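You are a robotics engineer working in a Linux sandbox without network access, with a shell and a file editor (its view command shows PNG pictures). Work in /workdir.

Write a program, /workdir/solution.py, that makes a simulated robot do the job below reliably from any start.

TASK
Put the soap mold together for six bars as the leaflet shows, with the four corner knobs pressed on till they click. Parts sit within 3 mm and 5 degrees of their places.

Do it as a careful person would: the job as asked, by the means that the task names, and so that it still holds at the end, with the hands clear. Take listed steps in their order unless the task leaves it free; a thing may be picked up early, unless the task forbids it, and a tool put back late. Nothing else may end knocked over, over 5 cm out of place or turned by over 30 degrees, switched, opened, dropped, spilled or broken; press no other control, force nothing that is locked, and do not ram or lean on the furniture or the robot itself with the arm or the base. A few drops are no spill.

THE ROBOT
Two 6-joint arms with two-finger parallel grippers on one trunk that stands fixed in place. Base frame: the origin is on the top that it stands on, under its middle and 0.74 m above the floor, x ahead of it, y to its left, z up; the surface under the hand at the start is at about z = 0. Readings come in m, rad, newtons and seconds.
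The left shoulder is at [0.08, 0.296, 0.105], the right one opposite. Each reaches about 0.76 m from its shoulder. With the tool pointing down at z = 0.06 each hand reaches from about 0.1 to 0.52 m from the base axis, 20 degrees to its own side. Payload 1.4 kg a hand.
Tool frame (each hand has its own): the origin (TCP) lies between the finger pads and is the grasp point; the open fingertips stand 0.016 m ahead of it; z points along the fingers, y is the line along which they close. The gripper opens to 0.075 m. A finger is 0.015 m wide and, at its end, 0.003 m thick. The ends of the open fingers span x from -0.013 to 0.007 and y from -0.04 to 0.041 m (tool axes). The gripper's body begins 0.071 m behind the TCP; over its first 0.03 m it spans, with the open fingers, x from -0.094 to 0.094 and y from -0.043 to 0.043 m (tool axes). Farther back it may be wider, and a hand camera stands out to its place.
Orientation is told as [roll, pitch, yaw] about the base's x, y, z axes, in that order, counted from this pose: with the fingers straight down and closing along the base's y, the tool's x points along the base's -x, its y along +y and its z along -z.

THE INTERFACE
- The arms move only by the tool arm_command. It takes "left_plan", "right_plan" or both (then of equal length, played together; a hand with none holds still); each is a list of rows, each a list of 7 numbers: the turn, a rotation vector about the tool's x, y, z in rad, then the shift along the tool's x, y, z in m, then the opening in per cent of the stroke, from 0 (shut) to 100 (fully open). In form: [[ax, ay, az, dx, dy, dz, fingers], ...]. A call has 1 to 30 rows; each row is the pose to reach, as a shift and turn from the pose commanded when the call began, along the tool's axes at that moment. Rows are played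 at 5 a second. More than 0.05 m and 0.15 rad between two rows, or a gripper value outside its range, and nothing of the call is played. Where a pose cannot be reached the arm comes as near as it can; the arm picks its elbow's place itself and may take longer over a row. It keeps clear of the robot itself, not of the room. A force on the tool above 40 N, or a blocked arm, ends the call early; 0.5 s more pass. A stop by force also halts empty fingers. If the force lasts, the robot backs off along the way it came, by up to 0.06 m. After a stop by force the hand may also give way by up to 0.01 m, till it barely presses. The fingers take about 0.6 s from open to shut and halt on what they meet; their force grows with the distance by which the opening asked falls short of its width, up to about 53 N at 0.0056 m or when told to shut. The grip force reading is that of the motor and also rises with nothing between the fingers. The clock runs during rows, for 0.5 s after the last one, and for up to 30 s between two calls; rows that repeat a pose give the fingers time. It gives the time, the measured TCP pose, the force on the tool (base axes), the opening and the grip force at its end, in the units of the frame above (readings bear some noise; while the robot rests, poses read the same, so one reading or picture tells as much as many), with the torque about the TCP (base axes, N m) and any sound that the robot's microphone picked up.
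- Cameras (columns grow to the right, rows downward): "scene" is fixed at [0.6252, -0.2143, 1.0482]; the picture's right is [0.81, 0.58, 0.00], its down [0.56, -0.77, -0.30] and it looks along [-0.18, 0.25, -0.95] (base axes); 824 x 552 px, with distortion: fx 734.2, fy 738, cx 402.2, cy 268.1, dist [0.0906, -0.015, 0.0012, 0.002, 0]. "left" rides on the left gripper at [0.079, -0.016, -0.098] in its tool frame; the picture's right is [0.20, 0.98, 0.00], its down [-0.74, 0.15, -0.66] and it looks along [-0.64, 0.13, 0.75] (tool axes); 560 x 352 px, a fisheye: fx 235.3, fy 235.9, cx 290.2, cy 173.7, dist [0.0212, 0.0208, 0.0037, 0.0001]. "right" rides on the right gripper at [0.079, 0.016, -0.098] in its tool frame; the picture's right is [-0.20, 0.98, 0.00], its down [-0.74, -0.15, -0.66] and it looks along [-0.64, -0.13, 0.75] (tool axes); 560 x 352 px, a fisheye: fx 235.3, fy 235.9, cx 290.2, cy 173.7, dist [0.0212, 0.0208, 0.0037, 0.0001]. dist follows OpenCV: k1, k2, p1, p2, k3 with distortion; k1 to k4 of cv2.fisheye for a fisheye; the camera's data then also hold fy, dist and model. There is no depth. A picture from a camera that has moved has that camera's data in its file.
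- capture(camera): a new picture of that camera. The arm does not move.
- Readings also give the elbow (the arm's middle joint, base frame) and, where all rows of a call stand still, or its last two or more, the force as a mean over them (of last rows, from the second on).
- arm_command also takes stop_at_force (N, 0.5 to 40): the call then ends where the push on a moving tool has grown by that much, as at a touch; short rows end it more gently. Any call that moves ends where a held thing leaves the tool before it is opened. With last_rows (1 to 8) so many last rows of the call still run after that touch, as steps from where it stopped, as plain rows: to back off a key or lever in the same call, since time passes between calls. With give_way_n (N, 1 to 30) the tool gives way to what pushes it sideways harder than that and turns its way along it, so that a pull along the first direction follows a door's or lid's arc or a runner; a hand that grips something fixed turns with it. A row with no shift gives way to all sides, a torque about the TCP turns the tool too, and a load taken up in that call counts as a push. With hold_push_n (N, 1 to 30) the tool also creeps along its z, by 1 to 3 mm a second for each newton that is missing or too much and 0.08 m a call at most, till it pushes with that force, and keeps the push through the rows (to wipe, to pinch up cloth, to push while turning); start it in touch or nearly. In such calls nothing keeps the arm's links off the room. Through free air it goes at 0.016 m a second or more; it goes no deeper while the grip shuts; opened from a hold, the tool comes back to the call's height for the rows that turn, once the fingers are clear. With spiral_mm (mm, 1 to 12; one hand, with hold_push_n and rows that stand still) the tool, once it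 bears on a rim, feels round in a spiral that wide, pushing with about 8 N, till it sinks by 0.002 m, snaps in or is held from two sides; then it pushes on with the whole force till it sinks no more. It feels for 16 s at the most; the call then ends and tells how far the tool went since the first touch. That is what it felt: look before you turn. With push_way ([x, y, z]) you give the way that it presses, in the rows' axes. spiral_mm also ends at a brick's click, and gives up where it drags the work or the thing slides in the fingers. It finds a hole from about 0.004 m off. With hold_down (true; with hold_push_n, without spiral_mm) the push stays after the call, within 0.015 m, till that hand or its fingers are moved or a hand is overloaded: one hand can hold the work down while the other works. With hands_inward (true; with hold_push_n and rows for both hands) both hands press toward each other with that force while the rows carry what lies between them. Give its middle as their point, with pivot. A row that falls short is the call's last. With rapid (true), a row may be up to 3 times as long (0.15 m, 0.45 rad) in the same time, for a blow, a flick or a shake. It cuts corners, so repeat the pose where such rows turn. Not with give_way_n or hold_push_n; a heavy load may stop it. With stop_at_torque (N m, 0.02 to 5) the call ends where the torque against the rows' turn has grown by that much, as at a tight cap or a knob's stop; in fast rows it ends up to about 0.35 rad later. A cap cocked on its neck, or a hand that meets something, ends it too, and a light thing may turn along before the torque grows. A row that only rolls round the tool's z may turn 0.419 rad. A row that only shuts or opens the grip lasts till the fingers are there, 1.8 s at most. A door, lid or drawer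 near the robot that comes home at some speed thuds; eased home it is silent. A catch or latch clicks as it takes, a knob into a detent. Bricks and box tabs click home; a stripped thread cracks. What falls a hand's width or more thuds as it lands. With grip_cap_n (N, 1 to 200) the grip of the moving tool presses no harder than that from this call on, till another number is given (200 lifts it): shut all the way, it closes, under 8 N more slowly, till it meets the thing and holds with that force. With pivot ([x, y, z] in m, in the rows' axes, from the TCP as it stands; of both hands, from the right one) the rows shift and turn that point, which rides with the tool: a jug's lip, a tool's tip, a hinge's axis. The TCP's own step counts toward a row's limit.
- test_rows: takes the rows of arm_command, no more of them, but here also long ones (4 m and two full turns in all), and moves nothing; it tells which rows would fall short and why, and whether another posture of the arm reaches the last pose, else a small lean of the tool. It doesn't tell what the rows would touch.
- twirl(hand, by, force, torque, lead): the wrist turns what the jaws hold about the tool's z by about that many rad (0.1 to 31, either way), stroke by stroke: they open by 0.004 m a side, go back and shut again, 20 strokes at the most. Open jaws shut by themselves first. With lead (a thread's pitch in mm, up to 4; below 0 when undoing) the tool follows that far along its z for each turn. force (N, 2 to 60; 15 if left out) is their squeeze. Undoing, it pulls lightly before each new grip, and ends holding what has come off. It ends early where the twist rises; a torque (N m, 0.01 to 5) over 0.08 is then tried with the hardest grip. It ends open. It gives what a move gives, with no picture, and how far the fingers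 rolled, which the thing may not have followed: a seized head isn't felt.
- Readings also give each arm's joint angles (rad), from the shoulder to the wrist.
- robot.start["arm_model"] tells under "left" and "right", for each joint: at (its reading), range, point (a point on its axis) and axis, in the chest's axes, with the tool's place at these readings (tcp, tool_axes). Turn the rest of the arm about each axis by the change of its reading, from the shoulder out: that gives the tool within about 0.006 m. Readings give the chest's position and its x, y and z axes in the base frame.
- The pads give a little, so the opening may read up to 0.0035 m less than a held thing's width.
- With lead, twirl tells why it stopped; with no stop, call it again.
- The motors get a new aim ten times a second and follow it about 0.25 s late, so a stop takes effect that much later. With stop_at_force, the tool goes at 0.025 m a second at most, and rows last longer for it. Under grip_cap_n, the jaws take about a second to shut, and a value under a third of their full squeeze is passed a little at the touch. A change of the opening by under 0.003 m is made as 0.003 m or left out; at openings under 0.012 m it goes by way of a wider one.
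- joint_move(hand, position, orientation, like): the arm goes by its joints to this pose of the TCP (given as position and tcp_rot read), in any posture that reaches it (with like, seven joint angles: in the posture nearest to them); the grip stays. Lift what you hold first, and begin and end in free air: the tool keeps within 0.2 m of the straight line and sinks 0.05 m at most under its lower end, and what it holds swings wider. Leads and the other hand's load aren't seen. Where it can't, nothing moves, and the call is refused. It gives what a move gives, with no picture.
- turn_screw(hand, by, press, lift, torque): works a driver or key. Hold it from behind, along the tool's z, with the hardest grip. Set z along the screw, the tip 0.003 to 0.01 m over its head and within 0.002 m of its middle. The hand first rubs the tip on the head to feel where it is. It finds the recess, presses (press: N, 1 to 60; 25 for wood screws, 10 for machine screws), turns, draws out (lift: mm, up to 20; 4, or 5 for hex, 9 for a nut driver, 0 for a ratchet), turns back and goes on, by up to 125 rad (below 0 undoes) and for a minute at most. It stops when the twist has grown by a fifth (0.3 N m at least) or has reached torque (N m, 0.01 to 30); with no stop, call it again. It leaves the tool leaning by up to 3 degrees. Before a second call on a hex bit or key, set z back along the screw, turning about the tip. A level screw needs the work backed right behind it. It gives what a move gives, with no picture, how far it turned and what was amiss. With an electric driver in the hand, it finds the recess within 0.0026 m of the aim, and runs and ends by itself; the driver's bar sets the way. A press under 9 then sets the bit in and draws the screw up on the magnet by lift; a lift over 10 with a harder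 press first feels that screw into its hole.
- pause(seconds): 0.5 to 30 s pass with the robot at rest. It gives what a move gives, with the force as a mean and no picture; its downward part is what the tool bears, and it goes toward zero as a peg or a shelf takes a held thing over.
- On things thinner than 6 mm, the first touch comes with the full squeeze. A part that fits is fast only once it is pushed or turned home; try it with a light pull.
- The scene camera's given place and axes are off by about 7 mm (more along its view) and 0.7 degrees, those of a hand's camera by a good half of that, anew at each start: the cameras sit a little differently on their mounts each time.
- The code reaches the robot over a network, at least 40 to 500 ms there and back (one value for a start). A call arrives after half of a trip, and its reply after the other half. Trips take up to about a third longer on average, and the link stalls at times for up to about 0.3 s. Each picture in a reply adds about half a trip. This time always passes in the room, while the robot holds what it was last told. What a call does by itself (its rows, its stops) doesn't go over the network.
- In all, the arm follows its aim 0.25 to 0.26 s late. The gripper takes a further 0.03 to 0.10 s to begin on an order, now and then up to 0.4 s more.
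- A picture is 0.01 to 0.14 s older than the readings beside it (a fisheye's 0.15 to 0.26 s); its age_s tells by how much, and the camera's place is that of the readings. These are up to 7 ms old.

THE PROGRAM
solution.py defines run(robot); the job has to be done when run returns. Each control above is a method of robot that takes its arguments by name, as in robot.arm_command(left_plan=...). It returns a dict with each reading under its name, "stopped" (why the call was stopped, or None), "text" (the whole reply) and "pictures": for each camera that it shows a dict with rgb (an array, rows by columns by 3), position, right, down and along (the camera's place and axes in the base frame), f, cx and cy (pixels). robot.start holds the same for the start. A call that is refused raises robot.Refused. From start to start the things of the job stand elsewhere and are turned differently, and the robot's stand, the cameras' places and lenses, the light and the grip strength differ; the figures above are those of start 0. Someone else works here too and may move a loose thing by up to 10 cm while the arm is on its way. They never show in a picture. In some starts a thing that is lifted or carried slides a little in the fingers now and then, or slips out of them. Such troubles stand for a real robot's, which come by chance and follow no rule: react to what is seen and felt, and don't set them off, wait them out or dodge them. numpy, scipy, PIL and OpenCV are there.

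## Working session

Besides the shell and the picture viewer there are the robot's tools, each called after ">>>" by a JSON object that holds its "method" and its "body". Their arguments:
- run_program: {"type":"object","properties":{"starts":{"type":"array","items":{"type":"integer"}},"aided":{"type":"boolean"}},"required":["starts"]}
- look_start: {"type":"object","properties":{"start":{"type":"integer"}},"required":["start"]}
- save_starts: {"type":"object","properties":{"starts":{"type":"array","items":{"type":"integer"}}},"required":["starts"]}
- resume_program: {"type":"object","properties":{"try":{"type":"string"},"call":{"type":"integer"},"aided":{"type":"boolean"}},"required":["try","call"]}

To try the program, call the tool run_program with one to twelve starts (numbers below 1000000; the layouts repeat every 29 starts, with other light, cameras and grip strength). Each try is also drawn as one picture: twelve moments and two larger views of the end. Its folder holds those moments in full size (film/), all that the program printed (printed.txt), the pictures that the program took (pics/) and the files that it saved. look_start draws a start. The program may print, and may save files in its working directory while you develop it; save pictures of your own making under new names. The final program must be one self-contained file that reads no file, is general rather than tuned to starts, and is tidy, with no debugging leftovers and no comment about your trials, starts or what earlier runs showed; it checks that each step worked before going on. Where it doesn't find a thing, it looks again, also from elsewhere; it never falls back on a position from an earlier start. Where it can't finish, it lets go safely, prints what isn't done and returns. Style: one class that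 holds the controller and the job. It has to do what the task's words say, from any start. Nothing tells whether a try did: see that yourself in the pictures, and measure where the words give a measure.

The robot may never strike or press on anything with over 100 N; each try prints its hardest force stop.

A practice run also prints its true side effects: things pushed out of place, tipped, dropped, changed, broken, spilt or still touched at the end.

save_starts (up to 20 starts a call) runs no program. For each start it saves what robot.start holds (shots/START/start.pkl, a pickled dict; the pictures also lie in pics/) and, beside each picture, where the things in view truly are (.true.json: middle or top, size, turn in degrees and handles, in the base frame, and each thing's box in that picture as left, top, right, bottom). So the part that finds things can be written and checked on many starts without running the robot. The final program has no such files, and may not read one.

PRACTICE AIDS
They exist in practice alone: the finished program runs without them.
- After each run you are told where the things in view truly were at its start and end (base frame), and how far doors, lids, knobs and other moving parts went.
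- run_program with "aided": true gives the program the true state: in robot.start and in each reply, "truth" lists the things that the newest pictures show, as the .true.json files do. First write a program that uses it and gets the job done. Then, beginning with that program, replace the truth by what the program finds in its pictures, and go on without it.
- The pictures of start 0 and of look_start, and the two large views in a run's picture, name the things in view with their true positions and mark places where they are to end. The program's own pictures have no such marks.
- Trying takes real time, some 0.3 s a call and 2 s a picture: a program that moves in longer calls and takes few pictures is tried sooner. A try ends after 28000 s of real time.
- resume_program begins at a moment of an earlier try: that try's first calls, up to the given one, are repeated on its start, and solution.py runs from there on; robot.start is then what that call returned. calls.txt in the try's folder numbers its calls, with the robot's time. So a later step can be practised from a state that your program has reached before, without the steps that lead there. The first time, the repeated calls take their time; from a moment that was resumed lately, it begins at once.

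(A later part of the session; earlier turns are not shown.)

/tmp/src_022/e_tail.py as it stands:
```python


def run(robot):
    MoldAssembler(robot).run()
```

```bash
cd /workdir; sed -n 1,400p src/d_job.py
```

```text
    # ------------------------------------------------------------ planning

    def waiting(self, kind):
        """The parts of a kind that are not in the mold yet."""
        return [name for name in self.things() if name.startswith(kind) and self.frames[name].parent != 'base']

    def free_seats(self, kind):
        taken = [self.frames[name].rest[:3, 3] for name in self.on('base') if name.startswith(kind)]
        return [seat for seat in SEATS[kind] if all(norm(seat[:3, 3] - place) > 0.01 for place in taken)]

    def ranked(self, options):
        """Options, which begin with their merit, from the best on. After setbacks chance has a growing say."""
        whims = 0.03 * self.setbacks * self.random.random(len(options))
        return [options[index] for index in np.argsort(-whims - [option[0] for option in options])]

    def hover_ease(self, hand, tools, height=HOVER):
        return np.minimum(self.ease(hand, tools), self.ease(hand, shift(z=height) @ tools))

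    def plate_ease(self, hand, kind, poses):
        """How easily a hand holds a plate at, and hovering over, some poses: by pose, end and tilt."""
        return self.hover_ease(hand, poses[..., None, None, :, :] @ plate_grips(kind)) - 0.1 * abs(TILTS - 35 * DEG)

    def facing(self):
        """The long board's frame turned so that its x points to the nearer shoulder, and that side's hand."""
        board = self.pose('long board')
        hand = min(SIDE, key=lambda hand: norm(root_of(hand) - board[:3, 3]))
        return max(board @ HALF_TURNS, key=lambda pose: pose[:3, X] @ (root_of(hand) - pose[:3, 3])), hand

    def pull_needed(self):
        """The least shift and turn of the long board after which a hand takes its plates easily, and that hand."""
        def fetching(moves, steepest):
            return np.min([self.plate_ease(hand, part[:-2], moves @ self.pose(part))[..., TILTS < steepest].max((-1, -2))
                           for part in parts], 0)

        (board, hand), parts = self.facing(), self.on('long board')
        if not parts or fetching(EYE, 51 * DEG) > (COMFORT if self.board_home is None else 0.06):
            return EYE, hand
        length, heading, turn = mesh(np.arange(0.03, 0.22, 0.015), np.arange(-24, 25, 8) * DEG, np.arange(-5, 6) * 3 * DEG).T
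        moves = board @ planar(length * np.cos(heading), length * np.sin(heading), turn) @ inv(board)
        room = self.room_at(carry(moves @ board, rim_of('long board')), ['long board', *parts, *self.family('base')])
        merit = np.minimum(fetching(moves, 46 * DEG), 0.25) + 8 * np.minimum(room.min(1), 0.018)
        return moves[(merit - 0.5 * length - 0.25 * abs(heading - turn / 4) - 0.04 * abs(turn)).argmax()], hand

    def workability(self, bases, pull):
        """How easily the hardest of the remaining steps is done, for some poses of the base."""
        eases = []
        for kind in PLATES:
            parts = [(pull if self.frames[name].parent == 'long board' else EYE) @ self.pose(name)
                     for name in self.waiting(kind) if self.frames[name].parent in STANDS]
            fetch = {hand: self.plate_ease(hand, kind, np.array(parts)).max(1).min(0) if parts else 1 for hand in SIDE}
            eases += [np.max([np.minimum(self.plate_ease(hand, kind, bases @ seat), fetch[hand]) for hand in SIDE],
                             (0, 2, 3)) for seat in self.free_seats(kind)]
        for seat in self.free_seats('knob'):
            tops = (bases @ seat)[:, :3, 3] + [0, 0, 0.03]
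            eases.append(np.max([self.ease(hand, pinching(tops, heading_to(hand, tops), 25 * DEG)) for hand in SIDE], 0))
        return np.min(eases, 0)

    def base_room(self, bases):
        """How far the base is from other things and from the table's sides."""
        rim = carry(bases, rim_of('base'))
        return np.minimum(self.room_at(rim, ['base'] + self.on('base')), 0.355 - abs(rim[..., Y])).min(-1)

    def fetch_room(self, bases, pull):
        """How far the base is from where the long board is to go, and from the hand that takes its plates there."""
        rim = carry(inv(pull @ self.facing()[0]) @ bases, rim_of('base'))
        return distance_to(FETCH_ZONE, rim).min(-1) + (not self.on('long board'))

    def base_is_handy(self, pull):
        """Whether the base can stay where it is. The demands fall with each tow, and once the work has begun."""
        base = self.pose('base')[None]
        demand = 0.06 if self.on('base') else max(COMFORT - 0.03 * (self.tows + 1), 0.06)
        return self.workability(base, pull)[0] > demand and self.fetch_room(base, pull)[0] > (pull is not EYE) * 0.015 - 0.01

    def handles(self):
        """Where the base can be towed by: a point on it, the tool's headings there and the width to grip."""
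        walls = [self.frames[name].rest for name in self.on('base') if 'wall' in name]
        if walls:
            return [(wall[:3, 3] + [0, 0, 0.042], yaw_of(wall @ HALF_TURNS), 6 * MM) for wall in walls]
        return [((post - 2 * MM * np.sign(post)) * [1, 1, 0] + [0, 0, 0.057], HEADINGS[::6], 24 * MM) for post in POSTS]

    def plan_tow(self, pull):
        """The tow that brings the base nearest to a good place: hand, grip, its width, the way and its likely end."""
        base = self.pose('base')
        places = mesh(np.arange(0.24, 0.6, 0.02), np.arange(-0.26, 0.3, 0.02), np.arange(0, 180, 10) * DEG)
        places = places[piecewise(lambda some: self.fetch_room(planar(*some.T), pull), places) > 0.025]
        places = places[piecewise(lambda some: self.base_room(planar(*some.T)), places) > 0.025]
        merit = piecewise(lambda some: self.workability(planar(*some.T), pull), places)
        places = places[merit >= min(merit.max() - 0.03, COMFORT + 0.03)]
        moves = mesh(np.arange(-0.3, 0.31, 0.025), np.arange(-0.3, 0.31, 0.025), (-1, 0, 1))
        moves = moves[(norm(moves[:, :2], axis=1) > 0.02) & (norm(moves[:, :2], axis=1) < 0.31)]

        def miss(ends):
            off = np.hypot(norm(ends[:, None, :2, 3] - places[:, :2], axis=2),
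                           0.25 * wrap(yaw_of(ends)[:, None] - places[:, 2], np.pi))
            return np.sort(off, 1)[:, :6].mean(1)

        def crowding(point, moves):
            return sum(np.maximum(0.015 - self.base_room(towed(base, point, moves, swing)), 0).max(1)
                       for swing in (0.8, 1.15, 1.5))

        options = []
        for handle in self.handles():
            ways = towed(base, handle[0], moves)
            costs = piecewise(miss, ways[:, -1]) + 0.05 * norm(moves[:, :2], axis=1) + 0.01 * abs(moves[:, 2])
            some = np.argsort(costs)[:400]
            costs = costs[some] + 2 * piecewise(lambda few: crowding(handle[0], few), moves[some], 100)
            options += [(-cost, handle, way, twist) for cost, way, twist in zip(costs, ways[some], moves[some, 2])]
        for _, handle, way, twist in sorted(options, key=lambda option: -option[0]):
            about = shift(*handle[0])
            leads = way @ about @ spin(Z, twist * np.minimum(np.arange(1, len(way) + 1) * 10, 22) * DEG) @ inv(about)
            hand, grip = self.tow_grip(handle, leads)
            if hand:
                return hand, grip, handle[2], leads, way[-1]
        raise RuntimeError('there is no way to bring the base within reach')

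    def tow_grip(self, handle, way):
        """A free hand and a grip on a handle with which it can follow the base along a way."""
        base, (point, headings, width) = self.pose('base'), handle
        grips = shift(*point) @ pointing(*mesh(headings, np.arange(0, 51, 5) * DEG).T)
        poses = np.r_[(shift(z=0.05) @ base)[None], base[None], way[1::3], shift(z=0.03) @ way[-1:]]
        options = [(min(ease, 0.3) - 0.2 * grip[Z, X] ** 2, hand, grip) for hand in SIDE if not self.on(hand)
                   for ease, grip in zip(self.ease(hand, poses[:, None] @ grips).min(0), grips) if ease > 0.1]
        for _, hand, grip in self.ranked(options):
            joints = joints_for(hand, poses @ grip)
            if (self.clearance(hand, joints[:2], width + SPARE).min() > 0.006
                    and self.clearance(hand, joints, width, self.family('base')).min() > 0.015):
                return hand, grip
        return None, None

    def plan_plate(self, kind):
        """The hand, the plate of a kind and the grip with which one gets into the mold most easily."""
        options, grips = [], plate_grips(kind)
        for hand, part, seat in product(SIDE, self.waiting(kind), self.free_seats(kind)):
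            fetch = self.plate_ease(hand, kind, self.pose(part))
            place = self.plate_ease(hand, kind, self.pose('base') @ seat)
            for end, way, tilt in product(range(2), range(2), range(len(TILTS))):
                ease = min(fetch[end, tilt], place[way, tilt])
                if ease > 0:
                    options.append((min(ease, 0.3) - 0.15 * abs(TILTS[tilt] - 35 * DEG), hand, part, grips[end, tilt],
                                    self.pose('base') @ seat @ grips[way, tilt]))
        for _, hand, part, grip, last in self.ranked(options):
            tools = shift(z=[[0], [HOVER]]) @ np.array([self.pose(part) @ grip, last])
            if self.clearance(hand, joints_for(hand, tools), 0.02, [part]).min() > 2 * MM:
                return hand, part, grip
        raise RuntimeError(f'no hand reaches both a {kind} and its place')

    def choose_seat(self, hand, part):
        """Puts the frame 'seat' where the held part goes most easily into the mold. Tells whether there is a place."""
        options, knob = [], part in KNOBS
        for seat, turn in product(self.free_seats(part[:-2]), spin(Z, HEADINGS) if knob else HALF_TURNS):
            tool = self.pose('base') @ seat @ turn @ inv(self.pose(part, hand))
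            joints, ease = joints_for(hand, tool), self.hover_ease(hand, tool, 0.04 if knob else HOVER)
            room = self.clearance(hand, joints, max(self.gap(hand), 0.02), [part]) if ease > 0.01 else -1
            if room > 0:
                options.append((ease + 20 * min(room, 0.004) - 0.1 * knob * abs(joints[5]), seat @ turn))
        if options:
            self.add('seat', 'base', self.ranked(options)[0][1], spread(0, 0))
        return bool(options)

    def seating(self, hand, kind, grips):
        """For some grips on a plate, how easily a hand brings it to a free seat."""
        seats = np.concatenate([self.pose('base') @ seat @ HALF_TURNS for seat in self.free_seats(kind)])
        return self.hover_ease(hand, seats[:, None] @ grips).max(0)

    def plan_pick(self, part):
        """The hand and the grip with which a plate that lies about is best picked up."""
        kind, options = part[:-2], []
        grips = loose_grips(kind)
        for hand, edges in product(SIDE, (False, True)):
            tools = self.pose(part) @ grips
            ways = np.array([backed(tools, 5 * MM), backed(tools, 0.055), shift(z=0.06) @ tools])
            ease = self.ease(hand, ways).min(0)
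            some = np.flatnonzero((ease > 0.03) & (by_edges(grips) == edges) & (tools[:, Z, Z] < 0.2))
            room = self.clearance(hand, joints_for(hand, ways[:2, some]), 0.064 if edges else 0.026, [part]).min(0, initial=1)
            ready = well_held(kind, grips[some]) & (self.seating(hand, kind, grips[some]) > 0.05)
            merits = np.minimum(ease[some], 0.2) + 20 * np.minimum(room, 0.005) + 0.15 * ready - 0.1 * edges * abs(grips[some, X, Z])
            options += [(merit, hand, grips[index], direct) for merit, index, direct, clear in zip(merits, some, ready, room) if clear > 0]
        for _, hand, grip, ready in self.ranked(options)[:25]:
            if ready or self.plan_handover(hand, part, grip):
                return hand, grip
        raise RuntimeError(f'no hand gets at the {part}')

    def plan_handover(self, giver, part, held):
        """Where one hand, with a given grip, holds a plate out, and the usual grip for the other hand; or None."""
        taker, grips = OTHER[giver], plate_grips(part[:-2]).reshape(-1, 4, 4)
        poses = shift(*self.random.uniform((0.2, -0.15, 0.17), (0.45, 0.15, 0.33), (12000, 3)).T)
        poses[:, :3, :3] = Rotation.from_quat(self.random.standard_normal((len(poses), 4))).as_matrix()
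        gives = poses @ held @ shift(z=[[0], [-0.05]])
        ease = self.ease(giver, gives).min(0)
        poses, gives, ease = poses[ease > 0.15], gives[:, ease > 0.15], ease[ease > 0.15]
        takes = poses[:, None] @ shift(z=[[[0]], [[0.055]]]) @ grips
        ease = np.minimum(self.ease(taker, takes).min(0), ease[:, None])
        merits = np.minimum(ease, 0.4) + 2 * self.seating(taker, part[:-2], grips).clip(0, 0.15)
        merits += 3 * norm(grips[:, :3, 3] - held[:3, 3], axis=1).clip(0, 0.07)
        for _, pose, grip in self.ranked([(merits[index], *index) for index in zip(*np.nonzero(ease > 0.15))])[:200]:
            giving, taking = joints_for(giver, gives[:, pose]), joints_for(taker, takes[:, pose, grip])
            if (self.clearance(giver, giving, OPEN, [part], taking[0]).min() > 2 * MM
                    and self.clearance(taker, taking, 0.034, [part], giving[0]).min() > 2 * MM
                    and self.room_at(carry(poses[pose], PLATES[part[:-2]].inside), [part]).min() > 0.06):
                return gives[0, pose], grips[grip]

    # ------------------------------------------------------------ making room to work

    def reach_for(self, hand, name, grip, gap, height):
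        """Opens the fingers and brings them down to a grip on a thing, looking from above and from close by."""
        def over(distance):
            if host or name == 'base':
                return self.pose(name) @ shift(z=distance) @ grip
            return backed(self.pose(name) @ grip, distance)

        host, self.opening[hand] = self.frames[name].parent, 100 * gap / OPEN
        self.travel(hand, over(height), alone=host not in SIDE)
        self.look(hand, name, wide=True)
        self.steer(hand, over(0.55 * height))
        self.look(hand, name)
        self.steer(hand, over(0.006))
        for _ in range(3):
            miss = self.steer(hand, over(0))
            if miss < 1.5 * MM:
                break
        log('     reach miss', ((self.pose(hand) - self.pose(name) @ grip)[:3, 3] / MM).round(1))
        if miss > (4 if name in KNOBS else 6) * MM:
            self.barred[hand] += [self.aim(hand, over(0))] * (hand in self.adrift)
            raise RuntimeError(f'the {hand} hand does not get at the {name}')

    def close_on(self, hand, name, width):
        self.widths[hand] = width
        self.set_gap(hand, 0)
        if not self.holds(hand):
            raise RuntimeError(f'the {hand} hand has not got hold of the {name}')

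    def holds(self, hand):
        return max(self.widths[hand] - 3.5 * MM, 1.5 * MM) < self.gap(hand) < self.widths[hand] + 3 * MM

    def tow_base(self, pull):
        """Tows the base towards a place where the remaining steps are within easy reach."""
        hand, grip, width, way, end = self.plan_tow(pull)
        self.reach_for(hand, 'base', grip, width + SPARE, 0.05)
        self.close_on(hand, 'base', width)
        tools = shift(z=0.004) @ way @ grip
        move = (tools[-1] - tools[0])[:3, 3]
        log('   tow plan', end[:2, 3], round(yaw_of(end) / DEG), 'from', self.pose('base')[:2, 3], round(yaw_of(self.pose('base')) / DEG))
        self.tows += 1
        self.follow(hand, self.aim(hand, np.r_[tools, shift(*move / norm(move) * 0.028) @ tools[-1:]]), 0.012, 3)
        self.relax(hand)
        self.set_gap(hand, width + SPARE)
        self.add('base', None, end, spread(FLAT + (8,), (15, 15, 0.2)))
        self.rise(hand, 0.05)

    def pull_board(self, hand, pull):
        """Draws the long board within reach by the near end of one of its plates."""
        options = []
        for part, turn, tilt in product(self.on('long board'), HALF_TURNS, np.arange(30, 61, 3) * DEG):
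            grip = turn @ shift(0.014 - self.frames[part].shape.half, 0, 0.042) @ pointing(0, tilt)
            tools = shift(z=[0, 0.035]) @ self.pose(part) @ grip
            ease = min(*self.ease(hand, tools) + [0, 0.03], 0.15)
            room = min(*self.clearance(hand, joints_for(hand, tools), 0.04, [part]), 0.006)
            options.append((ease + 20 * room - 0.2 * tilt, part, grip))
        _, part, grip = self.ranked(options)[0]
        self.board_home = self.pose('long board') if self.board_home is None else self.board_home
        self.take(hand, part, grip, 0.04, 0.035)
        try:
            self.drag(hand, part, pull @ self.pose('long board'))
            self.glide(hand, self.pose('long board') @ self.in_clips(part) @ inv(self.pose(part, hand)))
            self.relax(hand)
            self.set_gap(hand, 0.03)
        finally:
            self.add(part, 'long board', self.in_clips(part), 2 * IN_CLIPS)
            self.add('long board', None, level(self.pose('long board')), spread(FLAT + (2,), (4, 4, 0.2)))
        self.rise(hand, 0.05)

    def in_clips(self, part):
        """The upright pose of a plate on its board, as far along its clips as it is now."""
        board, stand = clips_of(part)
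        return stand @ shift((inv(stand) @ self.pose(part, board))[X, 3])

    def drag(self, hand, part, goal):
        """Leans the held plate till it jams in its clips and draws the board to a goal with it, a stretch a look."""
        lean, lead = LEAN, np.zeros(3)
        log('   pull', goal[:2, 3], round(yaw_of(goal) / DEG), 'from', self.pose('long board')[:2, 3], round(yaw_of(self.pose('long board')) / DEG))
        for stretch in range(10):
            board, stand, start = level(self.pose('long board')), self.in_clips(part), self.pose(part)[:3, 3]
            left = norm(((goal - board) @ stand)[:2, 3])
            if left < 0.008 or abs(stand[X, 3]) > 0.035:
                return
            turn = np.clip(2 * wrap(yaw_of(goal) - yaw_of(board)), -8 * DEG, 8 * DEG)
            step = ((goal - board) @ stand)[:3, 3] * min(1, 0.035 / left)
            leant = shift(*lead) @ board @ stand @ spin(Z, turn) @ spin(X, lean * np.sign(stand[Y, 3]))
            tools = shift(*np.outer([1] if stretch else [0, 1], step).T) @ leant @ inv(self.pose(part, hand))
            self.follow(hand, self.aim(hand, tools) + windup(hand, self.joints[hand], start, [0, 0, -3.5]), 0.008, 2)
            moved = (self.pose(part)[:3, 3] - start) * [1, 1, 0]
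            self.add('long board', None, level(self.pose(part)) @ inv(level(stand)), spread((0.7, 0.3, 2), (8, 3, 0.5)))
            self.look(hand, 'long board')
            lead = np.clip(lead + 0.6 * (step - moved), -0.025, 0.025)
            now = self.pose(part, 'long board')
            log('     drag', round(lean / DEG, 1), (moved / MM).round(0), (lead / MM).round(0), (to_vector(inv(stand) @ now) / spread(1, 1)).round(1), 'x', round(now[X, 3] / MM), (to_vector(self.pose('long board')) / spread(1, 1)).round(1), self.reading[hand + '_force'])
            if now[Z, 3] > BOARD_TOP + 5 * MM:
                lean -= 1.5 * DEG
            elif abs(now[X, 3] - stand[X, 3]) > 6 * MM:
                lean += 2 * DEG

    def straying(self, board):
        """How far a pose of the long board is from its own place, a turn by 30 degrees counting like 5 cm."""
        home = board if self.board_home is None else self.board_home
        return np.hypot(norm((board - home)[:2, 3]), 0.1 * wrap(yaw_of(board) - yaw_of(home), np.pi))

    def plan_push(self):
        """The hand and the tool's way that push the long board back, and where it will end; or None if none helps."""
        board, options = self.pose('long board'), []
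        if self.straying(board) < 0.035:
            return None
        move = (self.board_home - board)[:3, 3]
        front = max(HALF_TURNS, key=lambda turn: (board @ turn)[:3, X] @ move)
        for short in (0, 0.008, 0.016, 0.024):
            ways = [pushed(board @ front, norm(move) - short, turn) for turn in np.arange(-30, 31, 2) * DEG]
            way = min(ways, key=lambda way: self.straying(way[-1]))
            turn, gain = wrap(yaw_of(way[-1]) - yaw_of(way[0])), self.straying(board) - self.straying(way[-1])
            tips = way @ shift(-0.115, np.clip(-0.085 * turn, -0.022, 0.022), 4 * MM)
            tips = np.r_[tips[:1] @ shift(-0.018), tips[1:] @ spin(Z, 0.15 * turn), tips[-1:] @ shift(0.004)]
            for hand, first, last in product(SIDE, PRESS_TILTS, TILTS[:6]):
                tilts = last + (first - last) * np.linspace(1, 0, len(tips)) ** 2
                tools = tips @ pointing(0, tilts) @ shift(-4 * MM, 0, -16 * MM)
                ease = min(self.ease(hand, tools).min(), self.ease(hand, shift(z=0.04) @ tools[0]), 0.15)
                if ease > 0.02 and gain > 0.01:
                    room = self.clearance(hand, joints_for(hand, shift(z=0.003) @ tools), OPEN, ['long board']).min()
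                    merit = ease + 20 * min(room, 0.002) - 0.1 * (first + last) + 4 * gain
                    options += [(merit, hand, tools, way[-1] @ front)] * int(room > -2 * MM)
        return self.ranked(options)[0][1:] if options else None

    def push_board(self, hand, tools, end):
        """Pushes the long board along a way with the tips of the open fingers."""
        board = self.pose('long board')
        log('   push', hand, np.arccos(-tools[[0, -1], 2, 2]) / DEG, self.ease(hand, tools).min(), 'to', end[:2, 3], round(yaw_of(end) / DEG), 'home', self.board_home[:2, 3], round(yaw_of(self.board_home) / DEG))
        self.opening[hand] = 100
        self.travel(hand, shift(z=0.04) @ tools[0])
        self.look(hand, 'long board')
        tools = self.pose('long board') @ inv(board) @ tools
        self.steer(hand, shift(z=0.01) @ tools[0])
        self.steer(hand, tools[0])
        self.follow(hand, self.aim(hand, tools[1:]) + self.trim[hand], 0.012)
        self.glide(hand, backed(self.pose(hand), 0.025))
        self.add('long board', None, end, spread(FLAT + (4,), (15, 10, 0.2)))
        self.rise(hand, 0.05)

    # ------------------------------------------------------------ taking and placing

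    def take(self, hand, part, grip, gap, height=0.055):
        """Grips a part; from then on it rides with the hand, squared up between the pads."""
        self.reach_for(hand, part, grip, gap, height)
        error = to_vector(self.pose(part, hand) @ grip)
        self.close_on(hand, part, WIDTH if by_edges(grip) else self.frames[part].shape.thickness)
        square = spin(Z, wrap(np.arctan2(-grip[X, Y], grip[Y, Y]), np.pi)) if part in KNOBS else EYE
        self.add(part, hand, from_vector(error * [0, 1, 0, 1, 0, 1]) @ inv(grip) @ square, GRIPPED)

    def holding_at(self, hand, part, height, offset=EYE):
        """The tool poses that hold a part that high over its seat, and off it by some more."""
        return self.pose('seat') @ shift(z=height) @ offset @ inv(self.pose(part, hand))

    def offset(self, part):
        """How a part is turned and shifted against its seat."""
        return to_vector(self.pose(part, 'seat'))

    def height(self, part):
        return self.offset(part)[5]

    def line_up(self, hand, part, height):
        """Brings a held part down to a height over its seat in steps, each making up for what the last one missed."""
        for above in np.array([11, 7, 3.5, 0]) * MM:
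            self.steer(hand, self.holding_at(hand, part, height + above))
            if above == 7 * MM:
                self.look(hand, 'base')
        log('   aligned', (self.offset(part) / spread(1, 1)).round(1))

    def sway(self, hand, part, size):
        """Rubs a held part about over its seat under a light, straight push."""
        rows = np.arange(1, 31)[:, None]
        waves = np.sin(2 * np.pi * rows / [11, 9, 13, 15, 6.5, 4] + self.random.uniform(0, 6, 6))
        waves *= spread((0.3, 0.4, 0.4), (2, 2, 0.7)) * size * np.sqrt(abs(np.sin(np.pi * rows / len(rows))))
        joints = self.aim(hand, self.holding_at(hand, part, self.height(part), from_vector(waves)))
        self.follow(hand, joints + windup(hand, self.joints[hand], self.pose(part)[:3, 3], [0, 0, -2.5]))
        self.look(hand, 'base')

    def lower(self, hand, part, low):
        """Lets a held part down towards its seat, swaying it ever wider where it hangs. Tells whether it got low."""
        stuck = 0
        while stuck < 4 and self.height(part) > low + 0.7 * MM * stuck:
            height = self.height(part)
            if stuck:
                self.sway(hand, part, stuck + 0.3)
            else:
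                self.glide(hand, self.holding_at(hand, part, max(height - 0.01, low - 0.004)), 0.003)
            log('   down', stuck, (self.offset(part) / spread(1, 1)).round(1))
            stuck = 0 if height - self.height(part) > 2.5 * MM else stuck + 1
        return stuck < 4

    def let_go(self, hand, part, gap):
        """Leaves the held part in its seat in the mold and checks it."""
        self.set_gap(hand, gap)
        self.unchecked = hand, part, self.pose(hand, part), gap
```

```bash
cd /workdir; sed -n 401,760p src/d_job.py; cat src/e_tail.py; cat dev/hook.py; cat dev/drop.py; cat dev/ex9.py
```

```text
        self.add(part, 'base', self.frames['seat'].rest, spread((1, 1, 0.5), (0.6, 0.6, 3)))
        self.rise(hand, 0.05)
        self.check()

    def check(self):
        """Looks whether the part that was put in last is home. A plate that stands high is taken out again."""
        hand, part, grip, gap = self.unchecked
        if norm(self.pose(hand, part)[:3, 3]) > 0.15:
            self.travel(hand, shift(z=0.05) @ self.pose(part) @ grip)
        self.look(hand, part)
        self.unchecked = None
        log('   end', part, (self.offset(part) / spread(1, 1)).round(1))
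        if part not in KNOBS and self.height(part) + abs(self.offset(part)[Y]) * self.frames[part].shape.half > 3.5 * MM:
            self.take(hand, part, grip, gap)
            self.rise(hand, HOVER, 0.005)

    def deliver(self, hand, part):
        """Puts the held part where it belongs or, if it is badly held for that, sees to it that it is taken anew."""
        has_seat = self.choose_seat(hand, part)
        if self.setbacks > 3 and self.setbacks % 3 == 1:
            self.set_aside(hand, part)
        elif part in KNOBS:
            upright = has_seat and -0.05 < -self.holding_at(hand, part, 0)[Z, X] < 0.7
            self.put_on(hand, part) if upright else self.lay_down(hand, part)
        elif has_seat and self.insert(hand, part):
            self.let_go(hand, part, 0.02)
        else:
            self.hand_over(hand, part)

    def set_aside(self, hand, part):
        """Sets a held part down on a free spot of the table."""
        boxes, held = self.frames[part].shape.boxes, self.pose(part, hand)
        corners = np.r_[carry(held, mesh(*zip(boxes[:, 0].min(0), boxes[:, 1].max(0)))), [[0, 0, 0.018]]]
        downs = pointing(0, np.arange(-35, 60, 3) * DEG)
        heights = carry(downs, corners)[..., Z]
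        down = (heights[:, :-1].mean(1) - heights.min(1)).argmin()
        spots = planar(*mesh(np.arange(0.2, 0.56, 0.03), np.arange(-0.24, 0.25, 0.03), HEADINGS).T, MM - heights[down].min())
        tools = spots @ downs[down]
        tools, gap = tools[self.hover_ease(hand, tools, 0.05) > 0.15], min(self.gap(hand) + 0.018, OPEN)
        rooms = piecewise(lambda some: self.room_at(carry(some, corners), [part]).min(1), tools)
        for _, tool in self.ranked(list(zip(rooms, tools)))[:300]:
            if self.clearance(hand, joints_for(hand, shift(z=0.01) @ tool), gap) > 0.006:
                self.travel(hand, shift(z=0.05) @ tool)
                self.glide(hand, tool)
                self.set_gap(hand, gap)
                self.lose(part)
                return self.rise(hand, 0.07)
        raise RuntimeError(f'there is no place to set the {part} down')

    # ------------------------------------------------------------ the plates

    def fit_plate(self, hand, part, grip, gap):
        board = self.frames[part].parent
        self.take(hand, part, grip, gap)
        self.relax(hand)
        if board:
            self.doubt(board, spread(FLAT + (1,), (2, 2, 0)))
        self.rise(hand, 0.025, 0.005)
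        self.rise(hand, HOVER - 0.02)
        self.check_grip(self.snap(hand), part)
        self.deliver(hand, part)

    def insert(self, hand, part):
        """Lowers the held plate into its seat. Tells whether it is in; if not, it is lifted out."""
        if not well_held(part[:-2], self.pose(hand, part)):
            return False
        height, overs = 0.054, self.holding_at(hand, part, HOVER + np.array([0, 0.01, 0.02]))
        self.travel(hand, overs[np.count_nonzero(self.ease(hand, overs[1:]) > 0.06)])
        self.look(hand, 'base')
        for _ in range(3):
            if not well_held(part[:-2], self.pose(hand, part)):
                break
            self.line_up(hand, part, height)
            if self.lower(hand, part, 1.5 * MM) or self.height(part) < 8 * MM:
                self.relax(hand)
                return True
            height = self.height(part) + 8 * MM
        self.glide(hand, self.holding_at(hand, part, max(self.height(part), HOVER)), 0.005)
        return False

    def hand_over(self, giver, part):
        """Passes the held plate to the other hand, which takes it with a usual grip."""
        plan, taker = self.plan_handover(giver, part, self.pose(giver, part)), OTHER[giver]
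        if not plan:
            return self.set_aside(giver, part)
        log('   handover', (plan[0] @ self.pose(part, giver))[:3].round(2).tolist(), joints_for(giver, plan[0]))
        self.travel(giver, plan[0])
        self.check_grip(self.snap(giver), part)
        self.take(taker, part, plan[1], 0.034)
        self.set_gap(giver, min(self.gap(giver) + 0.022, OPEN))
        self.glide(giver, self.pose(giver) @ shift(z=-0.05))
        self.check_grip(self.snap(taker), part)
        self.park(giver)

    # ------------------------------------------------------------ the knobs

    def knob_grips(self, hand, name, tilts, lifts=(0,)):
        """Clear and easy tool poses that pinch a loose knob's rim: their merit, tilts against its axis and poses."""
        pose = self.pose(name)
        axis = pose[:3, Z] * np.sign(pose[Z, Z] + 1e-9)
        lean = np.arccos(min(axis[Z], 1))
        own = shift(*pose[:3, 3]) @ spin(Z, np.arctan2(axis[Y], axis[X])) @ spin(Y, lean)
        headings, tilts, lifts = mesh(HEADINGS, tilts, lifts).T
        tools = shift(z=lifts) @ own @ pinching(np.zeros(3), headings, tilts, (3 + 4 * np.sin(lean) ** 2) * MM)
        ways = np.array([backed(tools, distance) for distance in (0, 0.025, 0.05)])
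        ease = self.ease(hand, ways).min(0)
        some = np.flatnonzero((ease > 0.05) & (tools[:, Z, Z] < -0.65) & (abs(tools[:, Z, Y]) < 0.6))
        joints = joints_for(hand, ways[:, some])
        room, tight = (self.clearance(hand, joints, gap, [name]).min(0, initial=1) for gap in (KNOB_GAP, TIGHT_GAP))
        leeway = self.leeway(hand, joints - self.bias(hand), KNOB_GAP).min(0, initial=1)
        merit = (np.minimum(ease[some], 0.3) + 15 * np.minimum(room - 0.004, 0) + 10 * np.minimum(leeway - 0.015, 0)
                 - 8 * lifts[some] - 0.15 * abs(tools[some, Z, Y]))
        return merit[tight > 0], tilts[some[tight > 0]], tools[some[tight > 0]]

    def pressing(self, hand):
        """For each tilt, how well a hand presses a knob onto the free post where that is easiest."""
        places = np.array([(self.pose('base') @ seat)[:3, 3] for seat in self.free_seats('knob')])
        ease = self.hover_ease(hand, pinching(places, heading_to(hand, places), PRESS_TILTS[:, None]), 0.04)
        return np.minimum(ease.max(1), 0.25) - 0.3 * abs(PRESS_TILTS - 15 * DEG)

    def plan_knob(self, name):
        """The best way to take a knob that lies flat straight to a post: merit, hand and the tool's pose."""
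        options = []
        for hand in SIDE if self.pose(name)[Z, Z] > 0.98 else ():
            merits = self.pressing(hand)
            for ease, tilt, tool in zip(*self.knob_grips(hand, name, PRESS_TILTS)):
                merit = min(ease, merits[abs(PRESS_TILTS - tilt).argmin()]) - 0.01 * abs(joints_for(hand, tool)[5])
                options += [(merit, hand, tool)] * int(merit > 0.03)
        return self.ranked(options)[0] if options else (0, None, None)

    def laying_spots(self, name):
        """Free places on the boards from where a knob is easy to bring to a post."""
        grid = mesh(np.arange(-0.08, 0.081, 0.02), np.arange(-0.09, 0.091, 0.03), [0.024])
        spots = np.concatenate([carry(self.pose(board), grid) for board in STANDS])
        spots = spots[self.room_at(spots + [0, 0, 0.026], [name]) > 0.0395]
        fetch = np.max([np.minimum(self.ease(hand, pinching(spots, heading_to(hand, spots), PRESS_TILTS[:, None])),
                                   self.pressing(hand)[:, None]).max(0) for hand in SIDE], 0)
        return spots[fetch > fetch.max() - 0.03]

    def layings(self, hand, held, spots):
        """Tool poses that set a knob, held in some pose, down on one of the spots as flat as may be, with merits."""
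        downs = pointing(*mesh(HEADINGS, KNOB_TILTS).T)
        knobs = downs @ held
        lean = np.arccos(np.clip(knobs[:, Z, Z], -1, 1))
        lift = BOARD_TOP + knob_height(lean) + MM - knobs[:, Z, 3]
        some = np.flatnonzero(lean < lean.min() + 25 * DEG)
        spot = spots[self.random.integers(len(spots), size=len(some))]
        tools = shift(spot[:, X], spot[:, Y], lift[some]) @ downs[some]
        ease = self.hover_ease(hand, tools, 0.04)
        merits = np.minimum(ease, 0.2) - 0.3 * np.maximum(lean[some] - 10 * DEG, 0)
        return list(zip(merits[ease > 0.03], tools[ease > 0.03]))

    def can_lay(self, hand, name, tool):
        return self.clearance(hand, joints_for(hand, shift(z=3 * MM) @ tool), KNOB_GAP, [name]) > 0

    def plan_relay(self, name):
        """The hand and the tool's pose with which a knob is best taken to be laid flat where it is easy to fetch."""
        spots = self.laying_spots(name)
        options = [(merit + min(ease - 0.2, 0), hand, tool, end) for hand in SIDE
                   for ease, _, tool in zip(*self.knob_grips(hand, name, ANY_TILTS, (0, 3 * MM, 6 * MM)))
                   for merit, end in self.layings(hand, inv(tool) @ self.pose(name), spots)]
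        for _, hand, tool, end in self.ranked(options):
            if self.can_lay(hand, name, end):
                return hand, tool
        raise RuntimeError(f'no hand gets at the {name}')

    def inspect(self, name):
        """Looks at a spotted knob from close by, with the hand that is likely to take it. Tells whether it is one."""
        (_, hand, tool), place = self.plan_knob(name), self.pose(name)[:3, 3]
        views = self.views_of(place, 0.065, KNOB_GAP) or self.views_of(place, 0.12, KNOB_GAP)
        for _, hand, tool in self.ranked(views + ([(0.3, hand, backed(tool, 0.05))] if hand else []))[:1]:
            picture = self.view(hand, tool, KNOB_GAP)
            if self.make_out(picture, name):
                self.tell_faces(picture, name)
                return True
        self.mirages.append(place)
        self.frames[name].shape = None
        return False

    def next_knob(self):
        """The handiest of the spotted knobs, seen from close by. If none was spotted, the hands look for one."""
        if self.waiting('knob'):
            name = max(self.waiting('knob'), key=lambda name: self.plan_knob(name)[0])
            if self.inspect(name):
                return name
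            raise RuntimeError(f'the {name} is not where it was expected')
        for picture in self.lookouts():
            self.spot_knobs(picture)
            for name in self.waiting('knob'):
                if self.inspect(name):
                    return name
        self.mirages.clear()
        raise RuntimeError('no loose knob can be found')

    def tell_faces(self, picture, name):
        """Turns a knob's frame over if the picture shows that its hole is on the other side. Tells whether it did."""
        eye = self.pose(picture.camera, name)[:3, 3]
        wrong = abs(eye[Z]) > 0.4 * norm(eye) and self.hole_shows(picture, name) != (eye[Z] < 0)
        if wrong:
            self.add(name, None, self.pose(name) @ spin(Y, np.pi), spread((3, 3, 0), 2))
        return wrong

    def fit_knob(self):
        """Takes the handiest knob: straight to a post if it can be, else to a better place."""
        name = self.next_knob()
        merit, hand, tool = self.plan_knob(name)
        log('   knob plan', name, round(merit, 2), hand, self.pose(name)[:3, 3], self.pose(name)[:3, 2])
        if hand:
            self.take_knob(hand, name, tool)
            return self.deliver(hand, name)
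        for _ in range(2):
            hand, tool = self.plan_relay(name)
            self.travel(hand, backed(tool, 0.05))
            if not self.tell_faces(self.look(hand, name, wide=True), name):
                self.take_knob(hand, name, tool)
                return self.lay_down(hand, name)
        raise RuntimeError(f'it is not clear which way round the {name} lies')

    def take_knob(self, hand, name, tool):
        wide, tight = (self.clearance(hand, joints_for(hand, tool), gap, [name]) for gap in (KNOB_GAP, TIGHT_GAP))
        self.take(hand, name, inv(self.pose(name)) @ tool, TIGHT_GAP if min(tight, 0.008) > wide + 2 * MM else KNOB_GAP, 0.05)
        tool = self.pose(hand)
        self.follow(hand, self.aim(hand, np.array([shift(z=0.008) @ tool, backed(tool, 0.045)])), 0.008)

    def lay_down(self, hand, name):
        """Sets the held knob down, as flat as may be, where it is easy to fetch."""
        spots = self.laying_spots(name)
        options = [option for _ in range(5) for option in self.layings(hand, self.pose(name, hand), spots)]
        end = next((tool for _, tool in self.ranked(options) if self.can_lay(hand, name, tool)), None)
        if end is None:
            raise RuntimeError(f'there is no place to lay the {name} down')
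        self.travel(hand, shift(z=0.04) @ end)
        self.steer(hand, shift(z=0.01) @ end)
        self.glide(hand, end)
        self.set_gap(hand, KNOB_GAP)
        self.add(name, None, self.pose(name), spread(5, 3))
        self.rise(hand, 0.04)

    def put_on(self, hand, name):
        """Sets the held knob on its pin and presses it home."""
        self.travel(hand, self.holding_at(hand, name, 0.035))
        self.look(hand, 'base')
        self.heard = ''
        for _ in range(3):
            self.line_up(hand, name, 0.0135)
            if self.lower(hand, name, 5 * MM) and self.press(hand, name):
                return self.let_go(hand, name, KNOB_GAP)
        self.rise(hand, 0.04)
        self.lay_down(hand, name)
        raise RuntimeError(f'the {name} does not go onto its pin')

    def clicked(self):
        return 'snap' in self.heard or 'click' in self.heard

    def press(self, hand, name):
        """Presses a held knob down its pin ever harder. Tells whether it has clicked."""
        joints, force = self.aim(hand, self.holding_at(hand, name, 0)), 0
        newton = windup(hand, joints, self.pose(name)[:3, 3], [0, 0, -1])
        while force < 36 and not self.clicked():
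            self.follow(hand, joints + np.outer(force + np.linspace(0, 4, 4)[1:], newton))
            force += 4
        log('   pressed', force, self.clicked(), (self.offset(name) / spread(1, 1)).round(1), self.reading[hand + '_force'])
        self.follow(hand, joints + np.outer(np.linspace(force, 0, 8)[1:], newton))
        return self.clicked()

    # ------------------------------------------------------------ the job

    def left_to_do(self):
        return [kind for kind in SEATS for _ in self.free_seats(kind)]

    def advance(self):
        """Does the step that the state of the job calls for. Tells whether there was one."""
        kinds, (pull, puller) = self.left_to_do(), self.pull_needed()
        loads = [(hand, part) for hand in SIDE for part in self.on(hand)]
        loose = [part for part in self.on(None) if kinds and part[:-2] == kinds[0] != 'knob']
< truncated lines 276-360 >
... 'w')
TRACE = open('trace.txt', 'w')
def log(*a):
    print(*a, file=_LOG, flush=True)
def _overlay(m, pic, names, s=2):
    im = cv2.resize(np.uint8(pic.rgb[:, :, ::-1]), None, fx=s, fy=s, interpolation=cv2.INTER_CUBIC)
    for k, n in enumerate(names):
        p, st = m.outline(pic, n)
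        if len(p):
            for u in m.imaged(pic, n, p, st).pixels:
                cv2.circle(im, (int((u[0] + .5) * s), int((u[1] + .5) * s)), 1,
                           [(0, 0, 255), (255, 0, 0), (0, 255, 255), (255, 0, 255)][k % 4], -1)
    return im
class _Rob:
    def __init__(s, r):
        s.r, s.start, s.Refused, s.n, s.truth = r, r.start, r.Refused, 0, r.start.get('truth')
    def __getattr__(s, k):
        f = getattr(s.r, k)
        def g(**kw):
            rep = f(**kw)
            s.n += 1
            if 'truth' in rep and k == 'capture':
                s.truth = rep['truth']
                T = s.truth['things'] if isinstance(s.truth, dict) else s.truth
                print(s.n, kw['camera'], ' | '.join(f"{t['name']} {t.get('centre')} {t.get('yaw')} {t.get('tilt')}" for t in T), file=TRUTH, flush=True)
            if k == 'arm_command' and TRACE: print(s.n, round(rep['clock'], 1), *[x for h in SIDE if h + '_plan' in kw for x in (h, rep[h + '_position'], rep[h + '_tcp_rot'], rep[h + '_force'], rep[h + '_finger_gap'])], file=TRACE, flush=True)
            extra = [l for l in rep.get('text', '').split('\n') if any(w in l.lower() for w in ('sound', 'heard', 'click', 'thud', 'microph', 'short', 'slip'))]
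            if extra or rep.get('stopped'): log(f'   #{s.n} {k}', rep.get('stopped'), extra)
            return rep
        return g
_Base = MoldAssembler
class MoldAssembler(_Base):
    count = 0
    def __init__(self, robot):
        _Base.__init__(self, _Rob(robot))
    def snap(self, camera):
        pic = _Base.snap(self, camera)
        pic.n = self.robot.n
        return pic
    def dump(self, tag):
        d = {k: v for k, v in self.__dict__.items() if k not in ('robot', 'orderly', 'rnd')}
        d['orderly'] = None
        d['frames'] = {k: Data(slot=f.slot, parent=f.parent, rest=f.rest, shape=next((('P', a) for a, b in PLATES.items() if b is f.shape), None) or next((('S', a) for a, b in SHAPES.items() if b is f.shape), None) or (('K', 0) if f.shape is KNOB else None)) for k, f in self.frames.items()}
        _pk.dump(d, open(f'state_{tag}.pkl', 'wb'))
    def match(self, picture, names):
        if getattr(picture, 'dumped', 0) == 0 and DUMP:
            picture.dumped = 1
            self.dump(f'{picture.n:03d}')
            _pk.dump((picture.camera, picture.lens, names), open(f'pic_{picture.n:03d}.pkl', 'wb'))
        return _Base.match(self, picture, names)
    def learn(self, picture, names, fit=None):
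        fit = fit or self.match(picture, names)
        good = _Base.learn(self, picture, names, fit)
        log(f'  #{picture.n} t={self.reading["clock"]:.0f} {picture.camera}:', ' '.join(f'{n.replace(" ", "_")}={fit.quality[n]:.2f}/{fit.counts[n]}' for n in names if fit.counts[n] > 7))
        cv2.imwrite(f'o{picture.n:03d}.jpg', _overlay(self, picture, names))
        return good
    def mishap_hook(self):
        log(''.join(_tb.format_exc().split('\n')[-8:-2:3]))
        for c in ('scene', 'left', 'right'):
            if c == 'scene' or abs(self.joints[c] - self.homes[c]).max() > 0.1:
                p = self.snap(c)
                cv2.imwrite(f'm{p.n:03d}_{c}.jpg', _overlay(self, p, self.things()))
        self.mishaps = getattr(self, 'mishaps', 0) + 1
        if self.mishaps > MAX_MISHAPS: raise KeyError('too many mishaps')
    def look(self, hand, *needed, **kw):
        try:
            return _Base.look(self, hand, *needed, **kw)
        except RuntimeError:
            log('  look failed', needed)
            raise
def _traced(name):
    f = getattr(_Base, name)
    def g(self, *a, **k):
        t = _time.process_time()
        log(f'> {name} #{self.robot.n} t={self.reading["clock"]:.0f}', [x for x in a if isinstance(x, (str, int, float))])
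        r = f(self, *a, **k)
        if name == 'survey':
            log('   at', ' | '.join(f'{n} {self.pose(n)[:2, 3]} {yaw_of(self.pose(n)) / DEG:.0f}' for n in list(SHAPES)[:3]), 'knobs', len(self.waiting('knob')))
        return r
    setattr(MoldAssembler, name, g)
for _n in ('survey', 'tow_base', 'pull_board', 'fit_plate', 'insert', 'reach_for', 'fit_knob', 'push_board', 'put_on', 'hand_over', 'set_aside', 'find_plate', 'lay_down', 'withdraw', 'inspect'):
    if hasattr(_Base, _n): _traced(_n)
DUMP = True
MAX_MISHAPS = 5
def run(robot):
    m = MoldAssembler(robot)
    try:
        m.run()
    except Exception:
        log(_tb.format_exc())
        print(_tb.format_exc().split('\n')[-2])
        for c in ('scene', 'left', 'right'):
            p = m.snap(c)
            cv2.imwrite(f'fail_{c}.jpg', _overlay(m, p, m.things()))
    import resource; log('rss', resource.getrusage(0).ru_maxrss // 1024, 'calls', m.robot.n, 'clock', m.reading['clock'], 'cpu', _time.process_time())
def resumed(robot, run, n):
    """the assembler as it stood at picture call n of an earlier run"""
    m = MoldAssembler.__new__(MoldAssembler)
    m.__dict__.update(_pk.load(open(f'/workdir/runs/{run}/state_{n:03d}.pkl', 'rb')))
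    for f in m.frames.values():
        f.shape = None if f.shape is None else {'P': PLATES, 'S': SHAPES, 'K': {0: KNOB}}[f.shape[0]][f.shape[1]]
    m.robot = _Rob(robot)
    m.robot.n = n
    return m
def true_of(m, word):
    T = m.robot.truth['things'] if isinstance(m.robot.truth, dict) else m.robot.truth
    return [(t['name'], t.get('centre'), t.get('yaw'), t.get('tilt')) for t in T if word in t['name']]
class Dropping(MoldAssembler):
    """opens the fingers by force at some moment of a carry"""
    countdown, phase, rnd = None, None, None
    def arm_drop(self):
        self.want = self.rnd.choice(['rise', 'travel', 'down'], p=[0.08, 0.57, 0.35])
        self.share = self.rnd.random()
        self.countdown = None
        self.armed = True
    armed = False
    def send(self, hand, poses, **options):
        held = [p for p in self.on(hand) if p[:-2] in self.kinds] if self.armed else []
        if held and self.countdown is None and self.phase == self.want:
            self.countdown = int(self.share * {'rise': 8, 'travel': len(poses), 'down': 16}[self.want])
        if held and self.countdown is not None:
            if self.countdown < len(poses):
                k = self.countdown
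                part = poses[max(k - 27, 0):k + 3]
                if k > 27: MoldAssembler.send(self, hand, poses[:k - 27])
                opening = np.where(np.arange(len(part)) >= min(k, 27), self.gap(hand) / OPEN * 100 + 14, 0).clip(0, 100)
                rows = np.c_[to_vector(inv(self.command[hand]) @ part), opening]
                rows = np.r_[rows, rows[-1:].repeat(min(3, 30 - len(rows)), 0)]
                self.note(self.robot.arm_command(**{hand + '_plan': rows.tolist()}))
                self.command[hand] = part[-1]
                self.armed = False
                self.robot.pause(seconds=1)
                MoldAssembler.send(self, hand, np.tile(self.command[hand], (4, 1, 1)))
                self.command[hand] = self.read_pose(hand); self.adrift.add(hand)
                log('** dropped', held, self.want, round(self.share, 2), self.pose(held[0])[:3, 3], 'gap', self.gap(hand))
                self.dropped = held[0]
                raise RuntimeError('the held thing left the tool (forced)')
            self.countdown -= len(poses)
        return MoldAssembler.send(self, hand, poses, **options)
    kinds = list(PLATES)
def _phase(name, phase):
    f = getattr(MoldAssembler, name)
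    def g(self, *a, **k):
        old, self.phase = self.phase, phase if self.busy else None
        try: return f(self, *a, **k)
        finally: self.phase = old
    setattr(Dropping, name, g)
Dropping.busy = False
for _n, _p in (('rise', 'rise'), ('travel', 'travel'), ('line_up', 'down'), ('lower', 'down')): _phase(_n, _p)
class Dropping(MoldAssembler):
    """opens the fingers by force at some moment of a carry"""
    countdown, phase, rnd = None, None, None
    def arm_drop(self):
        self.want = self.rnd.choice(['rise', 'travel', 'down'], p=[0.08, 0.57, 0.35])
        self.share = self.rnd.random()
        self.countdown = None
        self.armed = True
    armed = False
    def send(self, hand, poses, **options):
        held = [p for p in self.on(hand) if p[:-2] in self.kinds] if self.armed else []
        if held and self.countdown is None and self.phase == self.want:
            self.countdown = int(self.share * {'rise': 8, 'travel': len(poses), 'down': 16}[self.want])
        if held and self.countdown is not None:
            if self.countdown < len(poses):
                k = self.countdown
                part = poses[max(k - 27, 0):k + 3]
                if k > 27: MoldAssembler.send(self, hand, poses[:k - 27])
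                opening = np.where(np.arange(len(part)) >= min(k, 27), self.gap(hand) / OPEN * 100 + 14, 0).clip(0, 100)
                rows = np.c_[to_vector(inv(self.command[hand]) @ part), opening]
                rows = np.r_[rows, rows[-1:].repeat(min(3, 30 - len(rows)), 0)]
                self.note(self.robot.arm_command(**{hand + '_plan': rows.tolist()}))
                self.command[hand] = part[-1]
                self.armed = False
                self.robot.pause(seconds=1)
                MoldAssembler.send(self, hand, np.tile(self.command[hand], (4, 1, 1)))
                self.command[hand] = self.read_pose(hand); self.adrift.add(hand)
                log('** dropped', held, self.want, round(self.share, 2), self.pose(held[0])[:3, 3], 'gap', self.gap(hand))
                self.dropped = held[0]
                raise RuntimeError('the held thing left the tool (forced)')
            self.countdown -= len(poses)
        return MoldAssembler.send(self, hand, poses, **options)
    kinds = list(PLATES)
def _phase(name, phase):
    f = getattr(MoldAssembler, name)
    def g(self, *a, **k):
        old, self.phase = self.phase, phase if self.busy else None
        try: return f(self, *a, **k)
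        finally: self.phase = old
    setattr(Dropping, name, g)
Dropping.busy = False
for _n, _p in (('rise', 'rise'), ('travel', 'travel'), ('line_up', 'down'), ('lower', 'down')): _phase(_n, _p)
def probe(m, robot):
    import json
    out, rnd = [], np.random.default_rng(3)
    for gap_a in (0.05,):
        m.opening['left'] = 100 * gap_a / OPEN
        A = shift(0.33, 0.05, 0.2) @ pointing(-0.9, 0.6)
        m.travel('left', A)
        A = m.read_pose('left')
        m.opening['right'] = 100 * 0.03 / OPEN
        m.travel_to_joints('right', joints_for('right', shift(0.3, -0.15, 0.22) @ pointing(0.7, 0.7)))
        n = 0
        while n < 260:
            tool = shift(*A[:3, 3] + rnd.normal(0, 0.04, 3) + [0.02, -0.04, 0]) @ pointing(rnd.uniform(0, 1.6), rnd.uniform(0, 1.6)) @ spin(Z, rnd.uniform(-2, 2))
            j = joints_for('right', tool)
            (a, ra), (b, rb) = arm_balls('left', m.joints['left'], gap_a), arm_balls('right', j, 0.03)
            d = (norm(a[:, None] - b, axis=2) - ra[:, None] - rb).min()
            if slack(j) < 0.03 or not -0.015 < d < 0.05: continue
            way = arm_frames('right', np.linspace(m.joints['right'], j, 21)[1:])[:, 6]
            rows = np.c_[to_vector(inv(m.command['right']) @ way), np.full(len(way), m.opening['right'])]
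            try: text = robot.test_rows(right_plan=rows.tolist())['text']
            except robot.Refused as e: text = 'REFUSED ' + str(e)
            out.append((m.joints['right'].tolist(), j.tolist(), m.joints['left'].tolist(), text))
            n += 1
    json.dump(out, open('probe.json', 'w'))
    m.park('right'); m.park('left')
def run(robot):
    m = Dropping(robot)
    m.rnd = np.random.default_rng(int(robot.start['pictures']['scene']['rgb'].sum()) % 100000)
    try:
        m.prepare()
        m.survey()
        if m.pose('short board')[1, 3] > 0.3: probe(m, robot)
        gone, records, fails = [], [], 0
        while fails < 4:
            m.survey()
            before = m.robot.n
            truth0 = m.robot.truth
            kinds = [k for k in PLATES if m.waiting(k)]
            if not kinds: break
            pull, puller = m.pull_needed()
            try:
                if m.tows < 3 and not m.on('base') and not records and not m.base_is_handy(pull): m.tow_base(pull); continue
                if pull is not EYE and not records: m.pull_board(puller, pull); continue
                m.dropped = None
                if m.rnd.random() < 0.7: m.arm_drop()
                m.busy = True
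                m.fit_plate(kinds[0])
            except RuntimeError as e:
                m.busy = m.armed = False
                m.unchecked = None
                part = m.dropped
                if not part:
                    log('!! mishap', e); fails += 1
                    for h in SIDE:
                        for p in m.on(h): m.set_gap(h, 0.04); m.frames[p].shape = None
                        m.withdraw(h)
                    continue
                last = m.pose(part)
                m.add(part, None, last, spread(0, 0)); m.frames[part].shape = None
                for h in SIDE: m.withdraw(h)
                m.survey()
                after = m.robot.n
                T = [t for t in (m.robot.truth['things'] if isinstance(m.robot.truth, dict) else m.robot.truth) if t['name'].replace('mold ', '') == part[:-2]]
                T0 = [t for t in (truth0['things'] if isinstance(truth0, dict) else truth0) if t['name'].replace('mold ', '') == part[:-2]]
                T = max(T, key=lambda t: min([norm(np.array(t['centre']) - u['centre']) for u in T0] + [9])) if T else None
                log('** lies', T)
                views = []
                for hand in SIDE if T else ():
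                    headings, tilts = mesh(HEADINGS, np.arange(0, 41, 10) * DEG).T
                    tools = pinching(np.array(T['centre']), headings, tilts) @ shift(z=-0.12)
                    joints = joints_for(hand, tools)
                    merit = np.minimum(m.ease(hand, tools), 8 * m.clearance(hand, joints, OPEN).clip(-1, 0.03)) - 0.02 * abs(joints[:, 5]) - 0.1 * tilts
                    if merit.max() > 0.02:
                        m.opening[hand] = 100
                        try: m.travel(hand, tools[merit.argmax()])
                        except RuntimeError: continue
                        pic = m.snap(hand)
                        m.match(pic, ['base'])
                        views.append(pic.n)
                        m.learn_around(pic, ['base', *STANDS])
                records.append(dict(part=part, last=last, before=before, after=after, views=views, true=T))
                _pk.dump(records, open('records.pkl', 'wb'))
            m.busy = m.armed = False
    except Exception:
        log(_tb.format_exc())
        print(_tb.format_exc().split('\n')[-2])
```

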